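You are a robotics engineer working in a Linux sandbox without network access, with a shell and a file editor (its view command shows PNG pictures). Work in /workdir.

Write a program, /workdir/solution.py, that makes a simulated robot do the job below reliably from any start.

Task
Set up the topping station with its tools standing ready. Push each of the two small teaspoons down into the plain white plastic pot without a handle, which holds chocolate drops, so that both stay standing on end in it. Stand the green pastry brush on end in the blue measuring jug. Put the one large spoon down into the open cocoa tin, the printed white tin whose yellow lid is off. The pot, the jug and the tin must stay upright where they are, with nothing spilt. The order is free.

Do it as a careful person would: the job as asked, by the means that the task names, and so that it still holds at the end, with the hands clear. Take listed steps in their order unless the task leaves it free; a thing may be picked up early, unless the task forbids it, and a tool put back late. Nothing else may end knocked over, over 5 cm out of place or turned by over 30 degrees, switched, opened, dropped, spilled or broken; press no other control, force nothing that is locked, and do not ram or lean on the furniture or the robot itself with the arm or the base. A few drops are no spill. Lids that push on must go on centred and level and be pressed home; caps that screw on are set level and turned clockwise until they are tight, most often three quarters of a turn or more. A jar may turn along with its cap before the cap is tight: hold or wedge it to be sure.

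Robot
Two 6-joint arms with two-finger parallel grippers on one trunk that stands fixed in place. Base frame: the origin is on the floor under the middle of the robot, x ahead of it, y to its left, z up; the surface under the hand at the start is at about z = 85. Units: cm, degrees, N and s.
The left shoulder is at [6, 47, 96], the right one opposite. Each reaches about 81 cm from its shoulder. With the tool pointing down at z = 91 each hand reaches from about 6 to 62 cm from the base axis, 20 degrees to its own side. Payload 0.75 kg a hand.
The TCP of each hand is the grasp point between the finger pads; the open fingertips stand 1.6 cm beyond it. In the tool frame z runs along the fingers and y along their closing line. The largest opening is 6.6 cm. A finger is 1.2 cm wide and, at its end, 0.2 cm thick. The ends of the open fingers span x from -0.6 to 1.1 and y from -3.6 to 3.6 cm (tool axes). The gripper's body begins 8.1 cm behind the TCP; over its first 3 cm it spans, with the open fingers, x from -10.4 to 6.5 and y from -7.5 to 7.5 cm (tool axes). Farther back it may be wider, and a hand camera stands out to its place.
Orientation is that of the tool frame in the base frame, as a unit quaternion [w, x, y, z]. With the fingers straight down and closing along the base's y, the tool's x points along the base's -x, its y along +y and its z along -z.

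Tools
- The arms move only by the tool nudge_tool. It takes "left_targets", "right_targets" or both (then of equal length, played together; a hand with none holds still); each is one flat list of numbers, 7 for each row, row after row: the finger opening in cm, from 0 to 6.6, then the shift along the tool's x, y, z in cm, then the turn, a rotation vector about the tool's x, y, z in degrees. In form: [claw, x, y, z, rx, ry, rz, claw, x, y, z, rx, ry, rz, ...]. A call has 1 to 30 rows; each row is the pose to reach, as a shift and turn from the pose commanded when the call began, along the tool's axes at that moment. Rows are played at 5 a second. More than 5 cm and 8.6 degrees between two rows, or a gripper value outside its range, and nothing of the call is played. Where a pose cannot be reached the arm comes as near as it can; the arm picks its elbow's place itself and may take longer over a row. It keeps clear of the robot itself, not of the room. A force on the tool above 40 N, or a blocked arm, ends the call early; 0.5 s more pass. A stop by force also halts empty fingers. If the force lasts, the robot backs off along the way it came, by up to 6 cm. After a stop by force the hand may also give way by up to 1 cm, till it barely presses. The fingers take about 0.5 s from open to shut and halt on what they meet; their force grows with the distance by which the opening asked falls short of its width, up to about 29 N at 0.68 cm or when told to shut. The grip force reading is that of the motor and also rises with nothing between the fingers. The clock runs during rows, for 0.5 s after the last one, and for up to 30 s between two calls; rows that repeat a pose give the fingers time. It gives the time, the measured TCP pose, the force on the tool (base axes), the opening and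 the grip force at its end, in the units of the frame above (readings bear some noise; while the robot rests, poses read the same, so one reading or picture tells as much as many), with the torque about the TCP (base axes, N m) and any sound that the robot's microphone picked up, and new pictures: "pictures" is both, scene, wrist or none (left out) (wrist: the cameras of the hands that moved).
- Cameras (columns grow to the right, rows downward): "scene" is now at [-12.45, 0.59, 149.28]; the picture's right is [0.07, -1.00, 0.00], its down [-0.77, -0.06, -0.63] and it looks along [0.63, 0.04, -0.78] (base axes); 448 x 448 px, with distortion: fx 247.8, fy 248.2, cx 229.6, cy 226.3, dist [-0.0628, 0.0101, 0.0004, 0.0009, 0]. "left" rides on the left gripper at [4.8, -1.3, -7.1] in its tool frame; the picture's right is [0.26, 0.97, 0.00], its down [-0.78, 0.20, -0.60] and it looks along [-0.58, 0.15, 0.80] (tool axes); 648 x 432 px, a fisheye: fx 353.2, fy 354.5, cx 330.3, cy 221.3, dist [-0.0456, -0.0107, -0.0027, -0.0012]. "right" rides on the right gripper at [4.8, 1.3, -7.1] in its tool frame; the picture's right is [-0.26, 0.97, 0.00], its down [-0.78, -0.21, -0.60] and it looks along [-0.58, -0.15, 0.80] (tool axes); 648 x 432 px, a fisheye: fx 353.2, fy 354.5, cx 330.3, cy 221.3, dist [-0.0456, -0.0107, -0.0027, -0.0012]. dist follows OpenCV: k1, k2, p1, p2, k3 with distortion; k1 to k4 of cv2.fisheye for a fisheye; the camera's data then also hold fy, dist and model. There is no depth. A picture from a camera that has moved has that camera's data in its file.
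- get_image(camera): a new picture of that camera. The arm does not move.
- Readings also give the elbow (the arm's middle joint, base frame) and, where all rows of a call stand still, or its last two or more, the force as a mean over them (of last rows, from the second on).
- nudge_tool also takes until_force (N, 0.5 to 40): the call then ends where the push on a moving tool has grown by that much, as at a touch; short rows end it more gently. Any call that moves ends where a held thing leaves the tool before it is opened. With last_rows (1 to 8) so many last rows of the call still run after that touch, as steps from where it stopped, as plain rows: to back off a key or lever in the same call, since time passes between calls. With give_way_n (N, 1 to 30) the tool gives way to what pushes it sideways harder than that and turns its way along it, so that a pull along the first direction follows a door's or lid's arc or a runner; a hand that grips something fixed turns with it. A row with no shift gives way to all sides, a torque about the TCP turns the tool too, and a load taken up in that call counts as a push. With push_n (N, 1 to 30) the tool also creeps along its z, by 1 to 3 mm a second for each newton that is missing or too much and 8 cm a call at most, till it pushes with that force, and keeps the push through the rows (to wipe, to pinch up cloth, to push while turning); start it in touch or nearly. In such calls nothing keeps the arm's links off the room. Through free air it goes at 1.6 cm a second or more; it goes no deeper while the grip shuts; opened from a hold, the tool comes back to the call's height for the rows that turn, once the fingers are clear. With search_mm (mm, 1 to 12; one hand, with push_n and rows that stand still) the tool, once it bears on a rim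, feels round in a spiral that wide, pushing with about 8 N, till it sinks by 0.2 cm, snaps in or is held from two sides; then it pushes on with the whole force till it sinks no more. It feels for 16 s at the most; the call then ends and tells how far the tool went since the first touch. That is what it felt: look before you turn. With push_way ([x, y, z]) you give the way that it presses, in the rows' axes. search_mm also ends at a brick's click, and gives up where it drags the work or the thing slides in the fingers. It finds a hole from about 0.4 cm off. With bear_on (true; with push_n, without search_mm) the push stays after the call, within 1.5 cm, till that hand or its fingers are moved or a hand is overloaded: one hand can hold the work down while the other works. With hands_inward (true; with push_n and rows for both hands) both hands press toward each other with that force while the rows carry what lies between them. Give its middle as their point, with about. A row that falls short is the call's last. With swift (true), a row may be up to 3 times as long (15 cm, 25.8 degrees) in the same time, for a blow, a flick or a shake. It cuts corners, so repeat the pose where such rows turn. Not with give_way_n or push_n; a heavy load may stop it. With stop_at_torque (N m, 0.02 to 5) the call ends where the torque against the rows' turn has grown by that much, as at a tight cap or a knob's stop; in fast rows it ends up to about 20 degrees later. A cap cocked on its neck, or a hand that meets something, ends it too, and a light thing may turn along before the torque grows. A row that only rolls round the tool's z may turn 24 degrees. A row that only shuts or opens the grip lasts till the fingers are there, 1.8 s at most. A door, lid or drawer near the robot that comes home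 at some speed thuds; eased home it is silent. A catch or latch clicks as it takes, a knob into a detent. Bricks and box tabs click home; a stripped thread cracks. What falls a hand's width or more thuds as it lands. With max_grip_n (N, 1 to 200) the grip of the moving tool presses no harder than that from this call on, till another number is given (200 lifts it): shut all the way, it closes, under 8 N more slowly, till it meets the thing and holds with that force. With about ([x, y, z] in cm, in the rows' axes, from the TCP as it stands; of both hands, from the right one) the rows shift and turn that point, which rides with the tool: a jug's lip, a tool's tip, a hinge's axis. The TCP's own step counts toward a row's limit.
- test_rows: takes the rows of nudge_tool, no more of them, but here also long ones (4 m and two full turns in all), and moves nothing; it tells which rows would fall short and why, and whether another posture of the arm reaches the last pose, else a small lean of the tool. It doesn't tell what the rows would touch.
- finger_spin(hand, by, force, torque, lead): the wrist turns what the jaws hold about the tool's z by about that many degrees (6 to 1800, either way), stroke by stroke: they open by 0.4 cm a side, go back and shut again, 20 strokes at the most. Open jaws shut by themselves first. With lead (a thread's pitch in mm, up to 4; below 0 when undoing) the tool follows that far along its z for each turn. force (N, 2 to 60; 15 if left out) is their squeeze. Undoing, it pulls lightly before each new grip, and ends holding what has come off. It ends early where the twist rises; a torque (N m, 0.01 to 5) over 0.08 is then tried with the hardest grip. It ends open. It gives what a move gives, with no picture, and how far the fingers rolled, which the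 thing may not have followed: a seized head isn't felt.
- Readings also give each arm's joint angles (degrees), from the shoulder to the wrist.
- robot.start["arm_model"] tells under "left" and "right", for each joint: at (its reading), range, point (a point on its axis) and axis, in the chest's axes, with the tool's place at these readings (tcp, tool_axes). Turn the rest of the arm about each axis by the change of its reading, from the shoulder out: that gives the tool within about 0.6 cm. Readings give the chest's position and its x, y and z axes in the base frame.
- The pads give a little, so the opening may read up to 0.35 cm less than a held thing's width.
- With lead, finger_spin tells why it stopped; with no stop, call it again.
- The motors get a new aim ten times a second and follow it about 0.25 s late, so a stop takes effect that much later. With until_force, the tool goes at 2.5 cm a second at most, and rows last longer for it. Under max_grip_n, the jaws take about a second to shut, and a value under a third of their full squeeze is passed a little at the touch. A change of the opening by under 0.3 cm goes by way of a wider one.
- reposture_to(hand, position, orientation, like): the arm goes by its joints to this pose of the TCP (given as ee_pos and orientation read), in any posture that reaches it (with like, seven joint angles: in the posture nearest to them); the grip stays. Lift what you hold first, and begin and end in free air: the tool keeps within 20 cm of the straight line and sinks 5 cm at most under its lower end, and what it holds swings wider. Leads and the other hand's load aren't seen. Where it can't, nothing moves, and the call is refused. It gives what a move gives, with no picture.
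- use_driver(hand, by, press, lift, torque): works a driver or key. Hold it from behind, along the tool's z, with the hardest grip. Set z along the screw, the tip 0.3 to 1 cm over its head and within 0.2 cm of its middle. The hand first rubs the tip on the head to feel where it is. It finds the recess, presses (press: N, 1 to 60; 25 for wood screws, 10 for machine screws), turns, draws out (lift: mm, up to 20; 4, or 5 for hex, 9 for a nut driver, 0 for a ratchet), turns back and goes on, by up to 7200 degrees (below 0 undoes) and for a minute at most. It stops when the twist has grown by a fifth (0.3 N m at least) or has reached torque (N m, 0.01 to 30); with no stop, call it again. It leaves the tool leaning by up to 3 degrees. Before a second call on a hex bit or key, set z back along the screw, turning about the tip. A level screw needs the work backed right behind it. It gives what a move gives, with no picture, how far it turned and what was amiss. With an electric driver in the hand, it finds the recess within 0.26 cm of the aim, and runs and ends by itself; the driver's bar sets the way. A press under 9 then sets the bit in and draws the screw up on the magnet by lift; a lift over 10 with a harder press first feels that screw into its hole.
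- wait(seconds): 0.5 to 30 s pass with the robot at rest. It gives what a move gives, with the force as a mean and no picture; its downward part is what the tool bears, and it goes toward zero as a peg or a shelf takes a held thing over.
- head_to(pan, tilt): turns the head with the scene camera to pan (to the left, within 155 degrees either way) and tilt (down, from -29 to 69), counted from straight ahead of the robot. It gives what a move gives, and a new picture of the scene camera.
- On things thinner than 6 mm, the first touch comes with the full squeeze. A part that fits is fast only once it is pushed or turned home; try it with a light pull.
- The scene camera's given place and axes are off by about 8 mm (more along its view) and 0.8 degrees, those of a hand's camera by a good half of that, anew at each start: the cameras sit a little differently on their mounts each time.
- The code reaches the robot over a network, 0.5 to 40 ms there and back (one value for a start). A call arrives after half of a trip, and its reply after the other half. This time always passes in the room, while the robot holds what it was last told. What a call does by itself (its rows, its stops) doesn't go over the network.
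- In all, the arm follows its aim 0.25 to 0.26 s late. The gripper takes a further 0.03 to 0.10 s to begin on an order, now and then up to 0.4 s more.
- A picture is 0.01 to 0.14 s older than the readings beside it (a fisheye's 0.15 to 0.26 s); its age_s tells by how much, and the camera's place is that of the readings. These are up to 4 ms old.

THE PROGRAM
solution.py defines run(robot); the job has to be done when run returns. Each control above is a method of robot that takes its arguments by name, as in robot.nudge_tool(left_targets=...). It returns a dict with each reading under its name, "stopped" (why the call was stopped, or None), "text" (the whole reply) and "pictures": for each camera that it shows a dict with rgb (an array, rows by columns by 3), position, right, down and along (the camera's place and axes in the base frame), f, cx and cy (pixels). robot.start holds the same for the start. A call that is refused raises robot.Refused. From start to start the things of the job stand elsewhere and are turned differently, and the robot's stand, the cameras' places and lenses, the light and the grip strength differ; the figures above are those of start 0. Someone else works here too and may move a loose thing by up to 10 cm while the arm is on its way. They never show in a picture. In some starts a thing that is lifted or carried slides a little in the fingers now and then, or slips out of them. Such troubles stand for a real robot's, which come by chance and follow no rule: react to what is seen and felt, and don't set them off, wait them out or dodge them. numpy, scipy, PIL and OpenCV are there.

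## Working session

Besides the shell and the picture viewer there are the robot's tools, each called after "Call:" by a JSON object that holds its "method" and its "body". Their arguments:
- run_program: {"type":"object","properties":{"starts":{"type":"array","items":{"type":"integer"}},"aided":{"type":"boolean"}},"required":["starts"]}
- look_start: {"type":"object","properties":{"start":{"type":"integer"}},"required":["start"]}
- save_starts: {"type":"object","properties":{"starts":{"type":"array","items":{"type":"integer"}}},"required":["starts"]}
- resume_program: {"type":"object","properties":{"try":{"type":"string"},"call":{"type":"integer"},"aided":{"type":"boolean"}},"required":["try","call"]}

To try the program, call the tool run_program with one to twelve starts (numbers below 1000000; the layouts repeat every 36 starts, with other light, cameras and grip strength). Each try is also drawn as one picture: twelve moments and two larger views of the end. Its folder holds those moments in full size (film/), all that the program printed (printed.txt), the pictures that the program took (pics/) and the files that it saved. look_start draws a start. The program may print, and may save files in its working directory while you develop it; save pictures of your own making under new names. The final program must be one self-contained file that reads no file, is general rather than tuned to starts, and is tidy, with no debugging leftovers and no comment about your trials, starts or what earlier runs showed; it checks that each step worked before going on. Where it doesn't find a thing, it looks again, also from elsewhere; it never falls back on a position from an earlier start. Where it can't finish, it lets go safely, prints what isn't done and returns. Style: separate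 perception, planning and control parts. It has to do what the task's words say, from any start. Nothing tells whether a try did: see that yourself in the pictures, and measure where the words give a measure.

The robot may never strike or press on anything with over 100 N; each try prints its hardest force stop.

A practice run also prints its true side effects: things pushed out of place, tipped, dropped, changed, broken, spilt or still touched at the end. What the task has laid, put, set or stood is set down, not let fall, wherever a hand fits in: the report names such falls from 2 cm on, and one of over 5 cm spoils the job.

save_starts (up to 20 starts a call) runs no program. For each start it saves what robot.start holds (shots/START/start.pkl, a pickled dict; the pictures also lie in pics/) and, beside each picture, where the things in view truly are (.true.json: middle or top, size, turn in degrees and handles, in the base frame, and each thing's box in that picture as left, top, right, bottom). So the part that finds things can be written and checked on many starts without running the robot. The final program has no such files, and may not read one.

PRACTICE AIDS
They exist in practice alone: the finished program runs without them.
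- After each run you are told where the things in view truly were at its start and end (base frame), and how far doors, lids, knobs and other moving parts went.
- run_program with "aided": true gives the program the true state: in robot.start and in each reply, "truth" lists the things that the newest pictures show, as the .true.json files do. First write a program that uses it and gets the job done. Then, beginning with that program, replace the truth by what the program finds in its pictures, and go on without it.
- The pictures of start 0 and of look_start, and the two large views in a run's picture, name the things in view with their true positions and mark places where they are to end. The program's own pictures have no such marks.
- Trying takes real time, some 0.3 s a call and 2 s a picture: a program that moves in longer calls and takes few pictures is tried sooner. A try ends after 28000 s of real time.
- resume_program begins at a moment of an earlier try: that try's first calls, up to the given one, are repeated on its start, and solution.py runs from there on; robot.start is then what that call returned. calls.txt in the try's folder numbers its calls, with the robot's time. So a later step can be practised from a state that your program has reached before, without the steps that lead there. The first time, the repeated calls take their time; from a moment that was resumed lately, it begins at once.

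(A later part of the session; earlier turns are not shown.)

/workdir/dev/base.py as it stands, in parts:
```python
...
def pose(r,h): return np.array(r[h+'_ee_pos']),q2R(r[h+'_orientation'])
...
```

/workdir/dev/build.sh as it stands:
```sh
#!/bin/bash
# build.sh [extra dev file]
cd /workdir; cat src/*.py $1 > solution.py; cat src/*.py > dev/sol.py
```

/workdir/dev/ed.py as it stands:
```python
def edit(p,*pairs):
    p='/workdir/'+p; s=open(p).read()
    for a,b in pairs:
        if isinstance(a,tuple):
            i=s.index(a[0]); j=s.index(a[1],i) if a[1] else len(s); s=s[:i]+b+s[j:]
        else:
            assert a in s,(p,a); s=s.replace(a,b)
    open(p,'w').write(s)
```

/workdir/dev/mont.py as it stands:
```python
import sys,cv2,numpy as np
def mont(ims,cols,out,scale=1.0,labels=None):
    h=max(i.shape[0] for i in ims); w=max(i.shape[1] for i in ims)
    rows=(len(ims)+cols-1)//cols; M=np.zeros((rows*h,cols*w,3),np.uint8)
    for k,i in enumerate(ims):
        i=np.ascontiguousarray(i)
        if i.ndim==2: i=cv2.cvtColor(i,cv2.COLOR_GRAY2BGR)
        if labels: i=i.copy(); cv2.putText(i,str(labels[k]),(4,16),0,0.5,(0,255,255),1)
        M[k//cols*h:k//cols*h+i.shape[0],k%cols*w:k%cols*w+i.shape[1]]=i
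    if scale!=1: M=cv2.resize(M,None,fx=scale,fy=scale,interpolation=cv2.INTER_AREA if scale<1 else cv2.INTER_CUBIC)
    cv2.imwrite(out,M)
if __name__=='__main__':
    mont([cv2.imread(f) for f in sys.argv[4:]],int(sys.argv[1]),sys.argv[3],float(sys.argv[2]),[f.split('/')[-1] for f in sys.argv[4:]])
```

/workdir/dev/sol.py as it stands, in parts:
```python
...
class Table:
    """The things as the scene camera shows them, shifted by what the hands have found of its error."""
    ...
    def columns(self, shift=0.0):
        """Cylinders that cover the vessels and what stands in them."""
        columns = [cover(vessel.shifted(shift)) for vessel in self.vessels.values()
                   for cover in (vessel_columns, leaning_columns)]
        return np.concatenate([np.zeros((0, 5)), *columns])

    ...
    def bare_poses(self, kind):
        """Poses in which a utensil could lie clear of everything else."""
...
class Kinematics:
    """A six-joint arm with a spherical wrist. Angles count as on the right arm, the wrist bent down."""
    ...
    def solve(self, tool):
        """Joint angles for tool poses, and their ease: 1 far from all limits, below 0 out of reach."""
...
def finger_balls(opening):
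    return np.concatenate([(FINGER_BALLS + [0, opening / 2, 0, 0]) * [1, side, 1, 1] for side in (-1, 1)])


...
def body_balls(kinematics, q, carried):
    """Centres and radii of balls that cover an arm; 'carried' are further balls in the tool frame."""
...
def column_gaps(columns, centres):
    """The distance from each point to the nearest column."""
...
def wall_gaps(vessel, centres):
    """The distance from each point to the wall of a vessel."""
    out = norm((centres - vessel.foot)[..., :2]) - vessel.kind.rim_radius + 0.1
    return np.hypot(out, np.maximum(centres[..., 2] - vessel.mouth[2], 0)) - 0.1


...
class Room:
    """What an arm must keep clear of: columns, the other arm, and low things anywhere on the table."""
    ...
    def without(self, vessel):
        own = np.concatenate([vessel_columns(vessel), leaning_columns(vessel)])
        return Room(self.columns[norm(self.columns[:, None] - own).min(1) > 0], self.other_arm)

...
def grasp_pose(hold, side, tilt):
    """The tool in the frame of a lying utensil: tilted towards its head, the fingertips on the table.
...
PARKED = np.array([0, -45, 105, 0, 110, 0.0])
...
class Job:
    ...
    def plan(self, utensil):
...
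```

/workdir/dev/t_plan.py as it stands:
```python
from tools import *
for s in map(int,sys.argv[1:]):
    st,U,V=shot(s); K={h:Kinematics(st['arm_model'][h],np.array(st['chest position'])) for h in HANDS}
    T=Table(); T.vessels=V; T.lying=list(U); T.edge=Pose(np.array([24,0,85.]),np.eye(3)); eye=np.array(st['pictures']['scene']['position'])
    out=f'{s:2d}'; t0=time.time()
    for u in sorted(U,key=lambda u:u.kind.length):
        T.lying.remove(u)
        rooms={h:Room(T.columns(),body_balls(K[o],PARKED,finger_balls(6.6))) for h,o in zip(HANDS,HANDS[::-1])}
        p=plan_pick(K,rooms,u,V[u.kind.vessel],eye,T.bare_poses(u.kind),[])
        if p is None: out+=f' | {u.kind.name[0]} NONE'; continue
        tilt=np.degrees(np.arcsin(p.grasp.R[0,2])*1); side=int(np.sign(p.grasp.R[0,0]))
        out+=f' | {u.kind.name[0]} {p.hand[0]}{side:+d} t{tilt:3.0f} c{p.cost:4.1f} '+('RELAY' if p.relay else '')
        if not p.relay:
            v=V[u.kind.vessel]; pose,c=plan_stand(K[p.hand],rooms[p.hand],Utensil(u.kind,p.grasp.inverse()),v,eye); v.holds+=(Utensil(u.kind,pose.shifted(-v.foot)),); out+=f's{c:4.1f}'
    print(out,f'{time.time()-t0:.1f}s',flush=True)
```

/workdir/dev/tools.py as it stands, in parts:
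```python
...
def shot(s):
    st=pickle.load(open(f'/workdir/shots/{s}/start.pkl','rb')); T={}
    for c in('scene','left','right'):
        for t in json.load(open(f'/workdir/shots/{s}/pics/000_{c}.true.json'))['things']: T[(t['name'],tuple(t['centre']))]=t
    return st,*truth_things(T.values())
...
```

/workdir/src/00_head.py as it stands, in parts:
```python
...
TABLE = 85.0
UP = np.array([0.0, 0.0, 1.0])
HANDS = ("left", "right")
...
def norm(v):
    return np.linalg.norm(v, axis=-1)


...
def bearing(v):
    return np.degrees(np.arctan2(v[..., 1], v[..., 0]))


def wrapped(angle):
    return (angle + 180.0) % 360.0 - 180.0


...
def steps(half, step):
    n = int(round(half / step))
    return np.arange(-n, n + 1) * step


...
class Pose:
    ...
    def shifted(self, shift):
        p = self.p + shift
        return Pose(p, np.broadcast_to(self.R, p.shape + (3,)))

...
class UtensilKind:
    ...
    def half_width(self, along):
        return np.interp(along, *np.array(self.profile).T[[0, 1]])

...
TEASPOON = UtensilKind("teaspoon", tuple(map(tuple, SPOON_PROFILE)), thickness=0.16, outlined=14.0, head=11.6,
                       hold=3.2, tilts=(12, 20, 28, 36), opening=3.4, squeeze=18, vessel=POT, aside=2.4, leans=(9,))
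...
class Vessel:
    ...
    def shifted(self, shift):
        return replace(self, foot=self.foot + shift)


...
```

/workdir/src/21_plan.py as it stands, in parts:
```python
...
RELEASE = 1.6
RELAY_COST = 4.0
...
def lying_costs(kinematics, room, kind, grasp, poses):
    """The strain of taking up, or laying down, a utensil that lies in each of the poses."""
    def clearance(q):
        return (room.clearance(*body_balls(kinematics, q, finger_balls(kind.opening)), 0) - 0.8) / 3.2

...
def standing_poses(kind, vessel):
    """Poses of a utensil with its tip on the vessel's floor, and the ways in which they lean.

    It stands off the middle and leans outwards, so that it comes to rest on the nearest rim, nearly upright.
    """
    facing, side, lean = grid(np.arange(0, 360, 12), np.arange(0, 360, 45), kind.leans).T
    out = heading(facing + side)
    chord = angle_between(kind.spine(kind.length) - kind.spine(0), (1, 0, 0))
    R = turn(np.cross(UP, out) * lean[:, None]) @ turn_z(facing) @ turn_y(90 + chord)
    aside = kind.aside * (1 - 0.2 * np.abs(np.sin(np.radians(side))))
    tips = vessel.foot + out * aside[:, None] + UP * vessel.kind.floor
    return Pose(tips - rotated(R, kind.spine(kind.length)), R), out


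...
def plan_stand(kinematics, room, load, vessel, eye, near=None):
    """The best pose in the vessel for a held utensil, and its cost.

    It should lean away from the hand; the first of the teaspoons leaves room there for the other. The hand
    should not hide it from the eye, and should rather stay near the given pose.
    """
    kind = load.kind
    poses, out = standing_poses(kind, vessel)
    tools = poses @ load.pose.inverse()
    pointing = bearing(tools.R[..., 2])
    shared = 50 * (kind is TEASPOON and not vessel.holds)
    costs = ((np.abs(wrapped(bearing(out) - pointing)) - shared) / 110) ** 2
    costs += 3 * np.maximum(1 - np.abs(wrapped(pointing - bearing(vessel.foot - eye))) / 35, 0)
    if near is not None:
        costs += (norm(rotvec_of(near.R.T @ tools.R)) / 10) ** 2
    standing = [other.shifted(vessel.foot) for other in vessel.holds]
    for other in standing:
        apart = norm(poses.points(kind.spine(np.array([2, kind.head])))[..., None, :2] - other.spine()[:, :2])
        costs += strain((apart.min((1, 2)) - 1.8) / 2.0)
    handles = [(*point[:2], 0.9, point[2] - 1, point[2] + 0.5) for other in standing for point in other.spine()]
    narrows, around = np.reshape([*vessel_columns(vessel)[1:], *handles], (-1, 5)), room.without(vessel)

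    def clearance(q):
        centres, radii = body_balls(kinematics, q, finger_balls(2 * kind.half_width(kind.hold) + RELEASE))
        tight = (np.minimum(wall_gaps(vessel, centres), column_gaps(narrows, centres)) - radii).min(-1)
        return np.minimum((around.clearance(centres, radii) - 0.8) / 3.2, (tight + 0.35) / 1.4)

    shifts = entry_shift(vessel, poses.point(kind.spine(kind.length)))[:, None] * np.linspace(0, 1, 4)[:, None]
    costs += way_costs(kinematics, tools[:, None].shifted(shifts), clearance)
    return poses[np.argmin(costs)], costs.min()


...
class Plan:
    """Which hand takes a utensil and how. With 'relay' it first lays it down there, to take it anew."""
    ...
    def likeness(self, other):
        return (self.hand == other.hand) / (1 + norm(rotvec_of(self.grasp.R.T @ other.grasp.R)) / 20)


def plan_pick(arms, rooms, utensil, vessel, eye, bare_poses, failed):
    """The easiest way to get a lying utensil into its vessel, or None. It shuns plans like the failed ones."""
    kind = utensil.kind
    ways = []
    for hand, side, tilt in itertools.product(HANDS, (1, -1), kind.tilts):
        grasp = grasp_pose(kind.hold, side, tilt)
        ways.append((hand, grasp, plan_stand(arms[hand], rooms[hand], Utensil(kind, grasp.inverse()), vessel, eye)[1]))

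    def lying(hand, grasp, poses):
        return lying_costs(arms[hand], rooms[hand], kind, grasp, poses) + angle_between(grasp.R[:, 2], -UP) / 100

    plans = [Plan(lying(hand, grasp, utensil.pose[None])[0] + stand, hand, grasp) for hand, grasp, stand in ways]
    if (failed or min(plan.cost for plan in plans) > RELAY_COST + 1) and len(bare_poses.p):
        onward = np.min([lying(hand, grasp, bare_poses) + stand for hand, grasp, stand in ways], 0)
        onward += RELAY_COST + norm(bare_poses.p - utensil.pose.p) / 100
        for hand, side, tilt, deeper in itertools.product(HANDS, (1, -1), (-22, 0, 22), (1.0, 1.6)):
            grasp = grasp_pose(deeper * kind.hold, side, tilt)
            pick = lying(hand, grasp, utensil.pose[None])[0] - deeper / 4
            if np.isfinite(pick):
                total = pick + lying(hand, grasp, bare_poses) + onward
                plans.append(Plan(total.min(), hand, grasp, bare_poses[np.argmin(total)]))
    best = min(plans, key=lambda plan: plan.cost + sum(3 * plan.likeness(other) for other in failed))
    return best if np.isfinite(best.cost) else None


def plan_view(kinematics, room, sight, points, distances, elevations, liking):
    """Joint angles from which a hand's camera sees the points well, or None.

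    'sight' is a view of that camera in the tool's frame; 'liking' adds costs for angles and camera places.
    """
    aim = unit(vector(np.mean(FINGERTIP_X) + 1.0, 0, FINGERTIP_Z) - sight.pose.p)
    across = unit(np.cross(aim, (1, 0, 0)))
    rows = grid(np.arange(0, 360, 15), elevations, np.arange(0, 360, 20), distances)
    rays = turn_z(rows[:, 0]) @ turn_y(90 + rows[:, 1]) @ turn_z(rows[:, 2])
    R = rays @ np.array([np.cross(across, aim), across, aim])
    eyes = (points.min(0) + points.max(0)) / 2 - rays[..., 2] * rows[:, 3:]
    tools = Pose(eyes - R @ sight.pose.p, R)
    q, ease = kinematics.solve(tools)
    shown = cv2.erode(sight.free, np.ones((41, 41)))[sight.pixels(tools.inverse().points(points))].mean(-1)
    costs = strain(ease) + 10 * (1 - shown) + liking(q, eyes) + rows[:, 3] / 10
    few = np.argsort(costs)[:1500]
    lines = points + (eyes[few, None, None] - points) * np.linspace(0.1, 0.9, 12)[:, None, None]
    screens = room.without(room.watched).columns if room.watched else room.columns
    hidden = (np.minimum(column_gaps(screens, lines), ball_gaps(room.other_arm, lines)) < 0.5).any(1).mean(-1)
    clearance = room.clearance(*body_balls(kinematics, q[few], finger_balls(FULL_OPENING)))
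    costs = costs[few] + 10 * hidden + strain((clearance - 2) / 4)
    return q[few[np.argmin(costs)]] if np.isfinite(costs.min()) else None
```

View /workdir/dev/m.png

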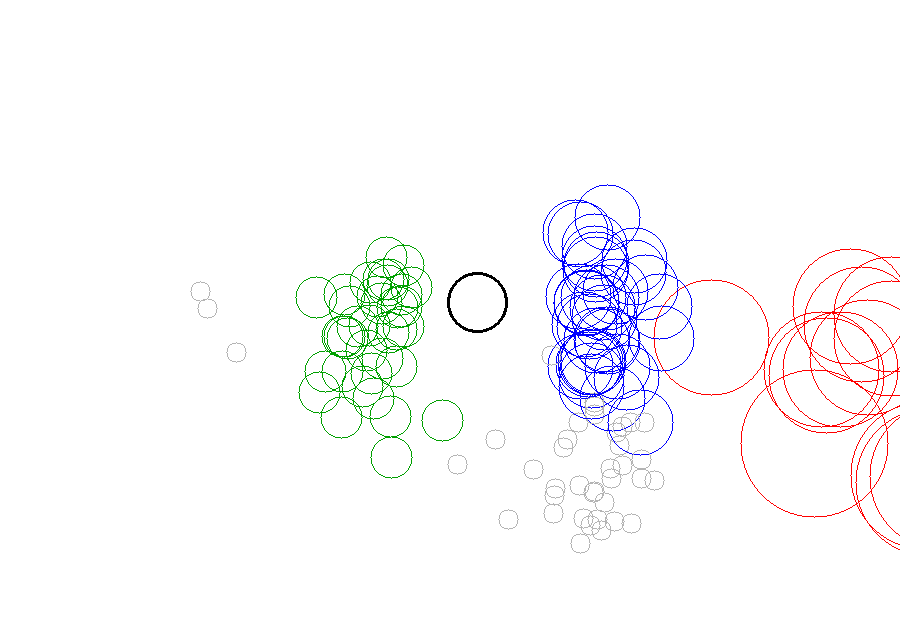

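```bash
cd /workdir; cat > /tmp/e.py <<'EOF'
import sys; sys.path.insert(0,'/workdir/dev')
from ed import edit
edit('src/21_plan.py',
('np.arange(0, 360, 12), np.arange(0, 360, 45), kind.leans','np.arange(0, 360, 8), np.arange(0, 360, 30), kind.leans'),
(('    It should lean away from the hand;','    """\n    kind = load.kind'),'''    It should rather lean away from the hand, and the first teaspoon to one side, out of the second one's way.
    The hand should not hide it from the eye, and should rather stay near the given pose.
'''),
(('    shared = 50','    costs += 3 *'),'''    best = 80 if kind is TEASPOON and not vessel.holds else 0
    costs = ((np.abs(wrapped(bearing(out) - pointing)) - best) / (70 if best else 200)) ** 2
'''),
(('    def clearance(q):\n        centres, radii = body_balls(kinematics, q, finger_balls(2','    shifts = entry'),'''    fingers = finger_balls(2 * kind.half_width(kind.hold) + RELEASE)

    def clearance(q):
        centres, radii = body_balls(kinematics, q, fingers)
        walls, others = wall_gaps(vessel, centres) - radii, column_gaps(narrows, centres) - radii
        return np.min([(walls[..., :len(fingers)].min(-1) + 0.8) / 1.4, (walls[..., len(fingers):].min(-1) - 0.2) / 1.8,
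                       (others.min(-1) + 0.2) / 1.8, (around.clearance(centres, radii, TABLE + 1) - 0.8) / 3.2], 0)

'''),
('''room.without(vessel)

    fingers''','''room.without(vessel)
    fingers'''))
EOF
python /tmp/e.py; dev/build.sh dev/logger.py; cd dev; (OMP_NUM_THREADS=1 timeout 550 python t_plan.py $(seq 0 17) > /tmp/a &  OMP_NUM_THREADS=1 timeout 550 python t_plan.py $(seq 18 35) > /tmp/b; wait); cat /tmp/a /tmp/b
```

```text
 0 | t r+1 t 28 c 4.2 s 3.9 | t r+1 t 36 c 3.9 s 3.5 | s l+1 t 14 c 0.1 s 0.0 | b r-1 t  5 c 0.1 s 0.0 3.1s
 1 | t l+1 t  0 c 6.2 RELAY | t r-1 t 28 c 2.3 s 2.1 | s l+1 t 14 c 0.1 s 0.0 | b r-1 t  5 c 0.1 s 0.0 3.1s
 2 | t l-1 t-22 c12.1 RELAY | t r-1 t-22 c 8.0 RELAY | s l+1 t 23 c 0.2 s 0.0 | b r-1 t  5 c 0.1 s 0.0 4.7s
 3 | t r+1 t  0 c 8.1 RELAY | t r+1 t-22 c 8.5 RELAY | s l-1 t 23 c 0.3 s 0.0 | b r-1 t -4 c 1.7 s 0.3 4.5s
 4 | t l+1 t  0 c10.9 RELAY | t l-1 t 36 c 2.7 s 2.3 | s l+1 t 14 c 0.1 s 0.0 | b r-1 t -4 c 2.1 s 0.3 3.4s
 5 | t l+1 t 20 c 6.0 s 3.9 | t l-1 t 36 c 6.1 s 5.7 | s l+1 t 14 c 0.1 s 0.0 | b r+1 t -4 c 0.7 s 0.4 5.6s
 6 | t r+1 t  0 c 9.2 RELAY | t l+1 t 20 c 7.3 s 7.1 | s l+1 t 14 c 0.1 s 0.0 | b r-1 t  5 c 0.1 s 0.0 4.0s
 7 | t r-1 t 28 c 1.5 s 1.2 | t r+1 t 20 c 4.0 s 3.4 | s l+1 t  5 c 1.5 s 1.4 | b r-1 t  5 c 0.1 s 0.0 2.0s
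 8 | t l-1 t 20 c 3.8 s 3.6 | t l+1 t 36 c 4.1 s 3.4 | s l+1 t 14 c 0.1 s 0.0 | b r-1 t  5 c 0.4 s 0.4 1.7s
 9 | t r+1 t 28 c 4.6 s 4.3 | t l+1 t 28 c 4.4 s 4.1 | s l+1 t 14 c 0.1 s 0.0 | b r+1 t -4 c 0.4 s 0.4 1.6s
10 | t r+1 t-22 c 8.3 RELAY | t r+1 t 20 c 4.2 s 4.0 | s l+1 t  5 c 2.0 s 1.4 | b r-1 t  5 c 0.2 s 0.2 2.5s
11 | t l-1 t 28 c 1.5 s 1.2 | t l+1 t 36 c 3.2 s 2.1 | s l-1 t 23 c 0.4 s 0.0 | b l-1 t -4 c 4.4 s 2.4 2.3s
12 | t r+1 t-22 c 7.2 RELAY | t l+1 t 20 c 4.0 s 3.8 | s l+1 t  0 c 4.2 RELAY | b r-1 t  5 c 0.1 s 0.1 3.7s
13 | t r+1 t-22 c 5.6 RELAY | t r-1 t 36 c 1.5 s 1.1 | s r-1 t 32 c 3.3 s 3.0 | b r-1 t  5 c 0.1 s 0.0 2.6s
14 | t l+1 t 36 c 2.7 s 2.0 | t l-1 t 28 c 4.0 s 2.5 | s l+1 t-22 c 4.3 RELAY | b r-1 t  5 c 0.1 s 0.0 3.5s
15 | t NONE | t r+1 t 36 c 5.3 s 3.6 | s l+1 t 14 c 0.1 s 0.0 | b r-1 t  5 c 0.2 s 0.1 3.2s
16 | t r-1 t 28 c 4.1 s 3.8 | t r-1 t-22 c 8.6 RELAY | s l+1 t 14 c 0.1 s 0.0 | b r-1 t  5 c 0.3 s 0.3 2.9s
17 | t r-1 t 28 c 4.0 s 3.7 | t r+1 t 36 c 2.7 s 2.3 | s l+1 t 14 c 0.1 s 0.0 | b r-1 t  5 c 0.1 s 0.0 2.1s
18 | t l+1 t 28 c 5.4 s 2.4 | t l-1 t 28 c 2.3 s 2.0 | s l-1 t 23 c 0.3 s 0.0 | b r-1 t  5 c 0.1 s 0.0 4.0s
19 | t r-1 t 28 c 1.5 s 1.2 | t r+1 t  0 c 5.6 RELAY | s r+1 t 23 c 0.9 s 0.5 | b r-1 t  5 c 0.1 s 0.0 5.1s
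20 | t r-1 t 28 c 4.8 s 3.7 | t r+1 t 28 c 3.9 s 3.7 | s l+1 t 14 c 0.1 s 0.0 | b r-1 t  5 c 0.1 s 0.0 2.2s
21 | t r-1 t 36 c 1.5 s 1.2 | t r+1 t  0 c 5.5 RELAY | s l+1 t 14 c 0.1 s 0.0 | b r-1 t  5 c 0.1 s 0.0 3.8s
22 | t r+1 t-22 c 6.1 RELAY | t l-1 t  0 c 5.8 RELAY | s l+1 t 14 c 0.2 s 0.0 | b r-1 t-22 c 4.2 RELAY 6.2s
23 | t r+1 t-22 c 7.3 RELAY | t l+1 t  0 c 6.2 RELAY | s l+1 t 14 c 0.1 s 0.0 | b r+1 t  5 c 0.3 s 0.2 3.9s
24 | t r-1 t 36 c 1.5 s 1.1 | t r+1 t 12 c 5.1 s 4.7 | s l+1 t 14 c 0.1 s 0.0 | b r-1 t  5 c 0.1 s 0.0 3.3s
25 | t l+1 t 20 c 4.9 s 3.9 | t l+1 t 28 c 3.7 s 3.4 | s l+1 t 14 c 0.1 s 0.0 | b r-1 t -4 c 0.4 s 0.3 2.2s
26 | t r-1 t 28 c 2.4 s 2.2 | t r+1 t 28 c 3.3 s 3.0 | s l+1 t 14 c 1.8 s 1.3 | b r-1 t  5 c 0.1 s 0.0 1.4s
27 | t l-1 t 28 c 1.9 s 1.6 | t l-1 t 28 c 2.2 s 1.9 | s l+1 t 14 c 0.1 s 0.0 | b r-1 t  5 c 0.1 s 0.0 2.1s
28 | t r+1 t  0 c 8.9 RELAY | t l+1 t-22 c 9.4 RELAY | s l+1 t-22 c 4.3 RELAY | b r-1 t  5 c 0.1 s 0.0 4.7s
29 | t r+1 t 28 c 3.4 s 3.1 | t r-1 t 28 c 5.2 s 4.4 | s l+1 t 14 c 2.0 s 1.3 | b r-1 t  5 c 0.1 s 0.0 3.2s
30 | t r+1 t 20 c 4.1 s 3.9 | t l-1 t-22 c 8.6 RELAY | s l+1 t 14 c 0.1 s 0.0 | b r+1 t -4 c 0.9 s 0.4 2.6s
31 | t NONE | t r-1 t 28 c 2.8 s 2.0 | s l+1 t 14 c 0.1 s 0.0 | b r-1 t  5 c 0.1 s 0.0 3.1s
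32 | t r-1 t 20 c 2.3 s 2.1 | t r+1 t 36 c 3.7 s 3.4 | s l+1 t 14 c 0.1 s 0.0 | b r-1 t  5 c 0.1 s 0.0 2.3s
33 | t r+1 t  0 c 6.1 RELAY | t r-1 t 28 c 2.4 s 2.2 | s l+1 t 14 c 0.2 s 0.0 | b r-1 t  5 c 0.1 s 0.0 3.0s
34 | t l+1 t 36 c 3.9 s 3.6 | t l+1 t 20 c 6.6 s 5.2 | s l+1 t 14 c 0.2 s 0.0 | b r-1 t  5 c 0.3 s 0.2 3.0s
35 | t r-1 t 20 c 2.7 s 2.5 | t l-1 t 28 c 1.6 s 1.3 | s l+1 t 14 c 0.1 s 0.0 | b r-1 t  5 c 0.1 s 0.0 3.0s
```

```bash
cd /workdir/dev; cat > /tmp/t.py <<'EOF'
import sys; sys.path.insert(0,'/workdir/dev')
from tools import *
for s in (15,31,2,28):
    st,U,V=shot(s); K={h:Kinematics(st['arm_model'][h],np.array(st['chest position'])) for h in HANDS}
    T=Table(); T.vessels=V
    rooms={h:Room(T.columns(),body_balls(K[o],PARKED,finger_balls(6.6))) for h,o in zip(HANDS,HANDS[::-1])}
    print(s,{k.name:x.foot[:2].round() for k,x in V.items()})
    u=[u for u in U if u.kind is TEASPOON][0]; print(' end',u.pose.p,u.yaw)
    for h in HANDS:
      for side in (1,-1):
        out=f'  {h[0]}{side:+d}'
        for tilt in (-36,-22,0,22):
          for hold in (3.2,7):
            g=grasp_pose(hold,side,tilt); q,e=K[h].solve((u.pose@g).shifted(np.outer((0,5.5,11),UP)))
            c=rooms[h].clearance(*body_balls(K[h],q,finger_balls(3.4)),0).min()
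            out+=f' {e.min():4.1f}/{c:2.0f}'
          out+='|'
        print(out)
EOF
python /tmp/t.py
```

```text
15 {'pot': array([63., -6.]), 'jug': array([ 66., -30.]), 'tin': array([62., 17.])}
 end [51.07  9.19 85.  ] -116.00000000000001
  l+1 -2.0/ 8 -2.5/ 9| -1.6/ 6 -2.1/ 8| -1.0/ 2 -1.3/ 5| -0.3/ 0 -0.5/ 2|
  l-1 -2.0/ 8 -2.5/ 9| -1.6/ 7 -2.1/ 8| -1.0/ 5 -1.3/ 5| -0.4/ 3 -0.6/ 5|
  r+1  0.1/ 4  1.0/ 5| -1.3/ 5 -0.3/ 4| -3.6/ 6 -2.6/ 6| -5.6/ 9 -4.6/ 8|
  r-1  0.2/ 4  1.0/ 5| -1.2/ 4 -0.2/ 4| -3.4/ 6 -2.4/ 6| -5.5/ 9 -4.5/ 8|
31 {'pot': array([ 59., -12.]), 'jug': array([ 54., -31.]), 'tin': array([47., 16.])}
 end [ 46.87 -22.09  85.  ] 92.99999999999999
  l+1 -2.6/ 3 -1.8/ 2| -3.9/ 5 -3.0/ 5| -5.9/ 9 -5.0/ 8| -7.8/11 -6.8/10|
  l-1 -2.5/ 3 -1.6/ 2| -3.7/ 5 -2.9/ 5| -5.8/ 8 -4.9/ 7| -7.7/ 9 -6.7/ 8|
  r+1  0.1/-1 -0.7/-1|  0.7/-1 -0.0/-1|  1.0/-2  1.0/-1|  1.0/-3  1.0/-2|
  r-1  0.0/-1 -0.7/-0|  0.6/-1 -0.1/-1|  1.0/ 0  1.0/-1|  1.0/-1  1.0/ 1|
2 {'pot': array([61.,  4.]), 'jug': array([ 63., -28.]), 'tin': array([50., 28.])}
 end [46.04 22.25 85.  ] -78.0
  l+1 -0.8/ 4 -1.3/ 3|  0.3/ 2 -0.5/ 3|  1.0/-1  1.0/-1|  1.0/-3  1.0/-2|
  l-1 -0.8/ 3 -1.4/ 3|  0.2/ 2 -0.6/ 3|  1.0/-1  1.0/ 2|  1.0/-3  1.0/-0|
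  r+1 -3.3/ 5 -2.6/ 3| -4.3/ 7 -3.6/ 5| -5.9/10 -5.2/ 8| -7.5/13 -6.7/11|
  r-1 -3.2/ 5 -2.5/ 3| -4.2/ 7 -3.5/ 5| -5.8/10 -5.1/ 8| -7.4/13 -6.6/11|
28 {'pot': array([68.,  8.]), 'jug': array([ 60., -16.]), 'tin': array([49., 24.])}
 end [28.35 -6.15 85.  ] 97.0
  l+1  0.9/19  0.8/16|  1.0/20  1.0/18|  0.3/20  1.0/20| -1.6/20 -0.6/20|
  l-1  0.8/18  0.7/16|  1.0/20  1.0/17|  0.4/20  0.7/20| -1.5/20 -0.5/20|
  r+1 -1.0/19 -1.7/19|  0.1/20 -0.8/18|  1.0/20  1.0/20|  1.0/18  1.0/20|
  r-1 -1.0/19 -1.8/19|  0.1/20 -0.9/17|  1.0/20  0.9/20|  1.0/18  1.0/20|
```

```bash
cd /workdir; cat > /tmp/e.py <<'EOF'
import sys; sys.path.insert(0,'/workdir/dev')
from ed import edit
edit('src/21_plan.py',
('finger_balls(kind.opening)), 0) - 0.8) / 3.2','finger_balls(kind.opening)), 0) - 0.3) / 3.7'),
(('    plans = [Plan(lying(','def plan_view'),'''    def rank(plan):
        return plan.cost + sum(3 * plan.likeness(other) for other in failed)

    plans = [Plan(lying(hand, grasp, utensil.pose[None])[0] + stand, hand, grasp) for hand, grasp, stand in ways]
    if min(map(rank, plans)) > RELAY_COST + min(stand for _, _, stand in ways) and len(bare_poses.p):
        onward = np.min([lying(hand, grasp, bare_poses) + stand for hand, grasp, stand in ways if stand < np.inf]
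                        or [np.inf], 0)
        onward += RELAY_COST + norm(bare_poses.p - utensil.pose.p) / 100
        holds = np.minimum(kind.hold * np.array([1.0, 1.6, 2.3]), 0.54 * kind.length)
        picks = []
        for hand, side, tilt, hold in itertools.product(HANDS, (1, -1), steps(36, 12), holds):
            grasp = grasp_pose(hold, side, tilt)
            picks.append(Plan(lying(hand, grasp, utensil.pose[None])[0] + abs(hold - holds[1]) / 8, hand, grasp))
        for pick in sorted(picks, key=rank)[:10]:
            total = pick.cost + lying(pick.hand, pick.grasp, bare_poses) + onward
            plans.append(replace(pick, cost=total.min(), relay=bare_poses[np.argmin(total)]))
    best = min(plans, key=rank)
    return best if np.isfinite(best.cost) else None


'''))
EOF
python /tmp/e.py; dev/build.sh dev/logger.py; cd dev; (OMP_NUM_THREADS=1 timeout 550 python t_plan.py 15 2 3 4 > /tmp/a &  OMP_NUM_THREADS=1 timeout 550 python t_plan.py 31 28 6 30 > /tmp/b; wait); cat /tmp/a /tmp/b;  (OMP_NUM_THREADS=1 timeout 550 python t_scene.py $(seq 0 17) > /tmp/a &  OMP_NUM_THREADS=1 timeout 550 python t_scene.py $(seq 18 35) > /tmp/b; wait); cat /tmp/a /tmp/b
```

```text
15 | t r-1 t-36 c 8.9 RELAY | t r+1 t 36 c 5.3 s 3.6 | s l+1 t 14 c 0.1 s 0.0 | b r-1 t  5 c 0.2 s 0.1 2.1s
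 2 | t l+1 t-24 c12.4 RELAY | t r-1 t-24 c 8.4 RELAY | s l+1 t 23 c 0.2 s 0.0 | b r-1 t  5 c 0.1 s 0.0 3.9s
 3 | t r+1 t 12 c 8.1 s 7.0 | t r+1 t-12 c12.7 RELAY | s l-1 t 23 c 0.3 s 0.0 | b r+1 t -4 c 1.5 s 0.4 3.1s
 4 | t l+1 t  0 c10.3 RELAY | t l-1 t 36 c 2.7 s 2.3 | s l+1 t 14 c 0.1 s 0.0 | b r-1 t -4 c 1.9 s 0.3 2.5s
31 | t r-1 t  0 c12.2 RELAY | t r-1 t 28 c 2.8 s 2.0 | s l+1 t 14 c 0.1 s 0.0 | b r-1 t  5 c 0.1 s 0.0 3.0s
28 | t r+1 t  0 c 9.3 RELAY | t l+1 t-12 c 9.6 RELAY | s l+1 t-12 c 4.5 RELAY | b r-1 t  5 c 0.1 s 0.0 3.8s
 6 | t r+1 t  0 c 9.6 RELAY | t l+1 t 20 c 7.3 s 7.1 | s l+1 t 14 c 0.1 s 0.0 | b r-1 t  5 c 0.1 s 0.0 3.1s
30 | t r+1 t 20 c 4.1 s 3.9 | t l-1 t-24 c 8.8 RELAY | s l+1 t 14 c 0.1 s 0.0 | b r+1 t -4 c 0.8 s 0.4 2.4s
 0 e25/-0 j0.43 t0.61 p0.42 | t0.44 t0.41 b0.40 s0.32 | 6s
 1 e23/-0 j0.33 t0.53 p0.53 | t0.42 t0.40 b0.38 s0.38 | 5s
 2 e29/0 j0.58 t0.32 p0.46 | t0.62 b0.49 t0.37 s0.29 t0.19X(39,-23) | 5s
 3 e23/0 j0.68 t0.56 p0.50 | t0.48 t0.47 b0.38 s0.37 | 5s
 4 e23/0 j0.51 t0.35!!(0.4) p0.53 | b0.48 t0.47 s0.35 s0.21X(32,-5) t0.19 | 5s
 5 e28/1 j0.57 t0.29!!(0.2) p0.40 | t0.48 b0.30 s0.29 t0.26 t0.19X(69,27) t0.19X(63,-56) | 4s
 6 e23/0 j0.60 t0.54 p0.49 | t0.56 t0.41 s0.35 b0.33 | 5s
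 7 e23/-1 j-none(0.0) t0.65 p0.40 | t0.60 b0.59 t0.47 s0.37 s0.23X(29,-38) | 5s
 8 e23/0 j0.63 t0.37!!(0.3) p0.40 | b0.39 t0.36 t0.26 s0.25 | 4s
 9 e23/0 j-none(0.0) t0.29 p0.43 | t0.41 s0.37 b0.36 t0.31 | 5s
10 e22/-0 j-none(0.1) t-none(0.4) p0.57 | t0.64 b0.56 t0.46 s0.43 s0.17X(59,12) | 5s
11 e24/0 j0.41 t0.50 p0.46 | b0.49 t0.41 s0.37 t0.36 | 5s
12 e27/0 j-none(0.2) t-none(0.0) p0.55 | t0.44 t0.38 b0.35 s0.27 | 4s
13 e28/2 j-none(0.1) t0.52 p0.49 | t0.58 t0.41 s0.40 b0.37 | 5s
14 e29/0 j0.50 t0.33!!(0.3) p0.48 | t0.47 s0.41 t0.40 b0.39 t0.21X(63,13) | 4s
15 e29/-1 j-none(0.0) t-none(0.0) p-none(0.5) | s0.40 t0.37 t0.34 b0.33 t0.17X(66,-2) | 4s
16 e23/0 j-none(0.1) t0.47 p0.41 | t0.51 t0.46 b0.37 s0.32 | 4s
17 e23/0 j0.50 t0.52 p0.44 | t0.44 t0.40 b0.38 s0.35 | 4s
18 e23/0 j0.53 t0.46 p0.57 | t0.47 b0.45 s0.40 t0.36 t0.25X(26,-7) | 5s
19 e23/0 j0.44 t0.60 p0.49 | t0.50 b0.49 s0.48 t0.43 t0.15X(29,-26) | 5s
20 e23/0 j0.63 t0.58 p0.47 | t0.56 b0.48 t0.43 s0.41 s0.17X(31,-40) | 5s
21 e23/0 j0.46 t0.50 p0.48 | t0.60 t0.52 s0.36 b0.26 s0.16X(31,5) s0.15X(29,1) | 5s
22 e23/0 j0.52 t0.49 p0.49 | b0.44 t0.38 t0.37 s0.24 | 5s
23 e23/-1 j0.55 t0.56 p-none(0.2) | s0.43 t0.38 t0.33 t0.33X(64,-11) b0.32 | 4s
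24 e22/0 j0.49 t0.40 p0.44 | t0.48 s0.36 b0.35 t0.31 | 4s
25 e23/-1 j0.56 t0.60 p0.46 | t0.45 t0.42 s0.40 b0.28 t0.16X(37,-53) | 5s
26 e23/0 j-none(0.1) t0.58 p0.50 | t0.46 b0.37 t0.37 s0.32 | 5s
27 e25/0 j0.67 t0.41!!(0.1) p0.50 | s0.45 t0.44 b0.43 t0.37 | 5s
28 e24/1 j0.66 t0.46 p0.48 | t0.61 b0.49 s0.48 t0.45 s0.23X(31,-18) | 5s
29 e29/0 j-none(0.0) t0.52 p0.34 | t0.64 b0.46 t0.42 s0.30 t0.19X(63,-58) | 5s
30 e24/0 j-none(0.0) t0.49 p0.33 | t0.36 s0.35 b0.25 t0.24 s0.15X(45,-22) | 5s
31 e24/0 j0.27 t0.52 p0.51 | t0.61 b0.40 s0.40 t0.33 | 5s
32 e24/-1 j-none(0.3) t0.46 p0.46 | t0.45 t0.43 s0.40 b0.37 t0.18X(32,-37) | 5s
33 e23/0 j-none(0.5) t0.61 p0.52 | t0.66 t0.56 s0.47 b0.38 | 4s
34 e24/0 j0.52 t0.41!!(0.2) p0.50 | t0.48 s0.40 t0.39 b0.38 s0.17X(57,10) | 4s
35 e22/0 j-none(0.1) t0.30 p0.42 | b0.48 t0.45 t0.40 s0.32 t0.26X(53,-56) t0.16X(26,-31) | 5s
```

Call:
{"method": "run_program", "body": {"starts": [0,13,27,32], "aided": true}}

```text
start 0: the program ran to its end; ended at 504 s after 299 calls; force stops 0; side effects: none; picture: runs/012_start0/film.png
truly, at the start (base frame, cm): teaspoon middle [33.9, -4.0, 85.7], turned 9.0 degrees; chocolate drop pot middle [63.0, -5.4, 90.5], turned 132.0 degrees; teaspoon middle [32.2, 5.4, 85.7], turned 17.0 degrees; pastry brush middle [27.7, -19.3, 85.5], turned 82.0 degrees; measuring jug middle [50.7, -26.1, 92.2], turned 5.0 degrees; spoon middle [30.7, 32.0, 85.9], turned -141.0 degrees; cocoa tin middle [47.9, 23.3, 91.3], turned 141.0 degrees; shallow steel basin middle [39.4, -66.7, 87.7], turned -90.0 degrees; tapered steel bowl middle [57.1, -48.0, 88.0], turned -90.0 degrees; pastry brush middle [62.0, 43.7, 85.5], turned -78.0 degrees
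truly, at the end (base frame, cm): teaspoon middle [65.5, -7.3, 92.0], turned 177.0 degrees; chocolate drop pot middle [62.8, -5.6, 90.5], turned 132.0 degrees; teaspoon middle [60.3, -3.7, 92.0], turned -67.0 degrees; pastry brush middle [50.6, -22.2, 95.7], turned -125.0 degrees; measuring jug middle [50.5, -25.9, 92.2], turned 2.0 degrees; spoon middle [47.9, 22.1, 94.9], turned 66.0 degrees; cocoa tin middle [47.9, 23.3, 91.3], turned 141.0 degrees; shallow steel basin middle [39.4, -66.7, 87.7], turned -90.0 degrees
teaspoon: the teaspoon is not seen in the hand
The topping station is set up.

start 13: the program ran to its end; ended at 694 s after 369 calls; force stops 2, the hardest at 49 N; side effects: none; picture: runs/012_start13/film.png
truly, at the start (base frame, cm): teaspoon middle [41.8, -18.9, 85.7], turned 121.0 degrees; chocolate drop pot middle [58.3, -19.3, 90.5], turned -12.0 degrees; teaspoon middle [31.7, -5.6, 85.7], turned 89.0 degrees; pastry brush middle [37.5, -45.6, 85.5], turned -75.0 degrees; measuring jug middle [69.9, -37.2, 92.2], turned 29.0 degrees; spoon middle [44.9, 6.6, 85.9], turned 52.0 degrees; cocoa tin middle [59.5, -5.4, 91.3], turned -112.0 degrees
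truly, at the end (base frame, cm): teaspoon middle [57.4, -16.2, 92.0], turned -102.0 degrees; chocolate drop pot middle [58.1, -19.4, 90.5], turned -13.0 degrees; teaspoon middle [61.3, -17.8, 92.0], turned -106.0 degrees; pastry brush middle [36.7, -46.0, 85.5], turned -67.0 degrees; measuring jug middle [69.9, -37.2, 92.2], turned 29.0 degrees; spoon middle [42.1, 0.3, 85.9], turned 79.0 degrees; cocoa tin middle [59.5, -5.4, 91.3], turned -112.0 degrees
spoon: the spoon is not seen in the hand
spoon: the spoon is not seen in the hand
brush: the right arm was stopped: stopped in row 1 (right hand): the force on the tool passed its limit at 44 N (the readings are from after the stop); the commanded pose is now the measured one
brush: the right arm was stopped: stopped in row 1 (right hand): the force on the tool passed its limit at 49 N (the readings are from after the stop); the commanded pose is now the measured one
spoon: the spoon is not seen in the hand
spoon: it is not where it seemed to be
Not done: a spoon is not in the tin.
Not done: a brush is not in the jug.

start 27: the program ran to its end; ended at 437 s after 256 calls; force stops 0; side effects: none; picture: runs/012_start27/film.png
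truly, at the start (base frame, cm): teaspoon middle [39.5, -1.3, 85.7], turned -9.0 degrees; chocolate drop pot middle [57.9, 4.8, 90.5], turned 179.0 degrees; teaspoon middle [30.7, 13.3, 85.7], turned -11.0 degrees; pastry brush middle [49.0, -8.7, 85.5], turned 0.0 degrees; measuring jug middle [57.2, -28.3, 92.2], turned -12.0 degrees; spoon middle [46.9, 37.5, 85.9], turned 150.0 degrees; cocoa tin middle [64.0, 18.3, 91.3], turned 69.0 degrees; tapered steel bowl middle [57.1, -63.0, 88.0], turned -90.0 degrees
truly, at the end (base frame, cm): chocolate drop pot middle [57.8, 5.1, 90.5], turned -178.0 degrees; pastry brush middle [59.1, -24.8, 95.8], turned -135.0 degrees; measuring jug middle [57.2, -28.1, 92.2], turned -14.0 degrees; spoon middle [64.1, 16.1, 94.4], turned 121.0 degrees; cocoa tin middle [64.0, 18.3, 91.3], turned 69.0 degrees
teaspoon: the teaspoon is no longer under the hand
The topping station is set up.

start 32: the program ran to its end; ended at 496 s after 301 calls; force stops 0; side effects: none; picture: runs/012_start32/film.png
truly, at the start (base frame, cm): teaspoon middle [42.7, -11.3, 85.7], turned 41.0 degrees; chocolate drop pot middle [62.2, -9.2, 90.5], turned 9.0 degrees; teaspoon middle [29.0, 0.4, 85.7], turned 108.0 degrees; pastry brush middle [32.8, -39.1, 85.5], turned 1.0 degrees; measuring jug middle [61.3, -32.0, 92.2], turned -168.0 degrees; spoon middle [39.5, 20.6, 85.9], turned 13.0 degrees; cocoa tin middle [51.5, 5.5, 91.3], turned -8.0 degrees
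truly, at the end (base frame, cm): teaspoon middle [61.3, -5.8, 92.2], turned -90.0 degrees; chocolate drop pot middle [62.2, -9.2, 90.5], turned 9.0 degrees; teaspoon middle [65.8, -9.6, 92.3], turned -168.0 degrees; pastry brush middle [65.8, -28.8, 95.6], turned -133.0 degrees; measuring jug middle [61.3, -32.0, 92.2], turned -168.0 degrees; spoon middle [52.5, 3.7, 94.3], turned 105.0 degrees; cocoa tin middle [51.5, 5.5, 91.3], turned -8.0 degrees
teaspoon: the teaspoon does not go down
The topping station is set up.
```

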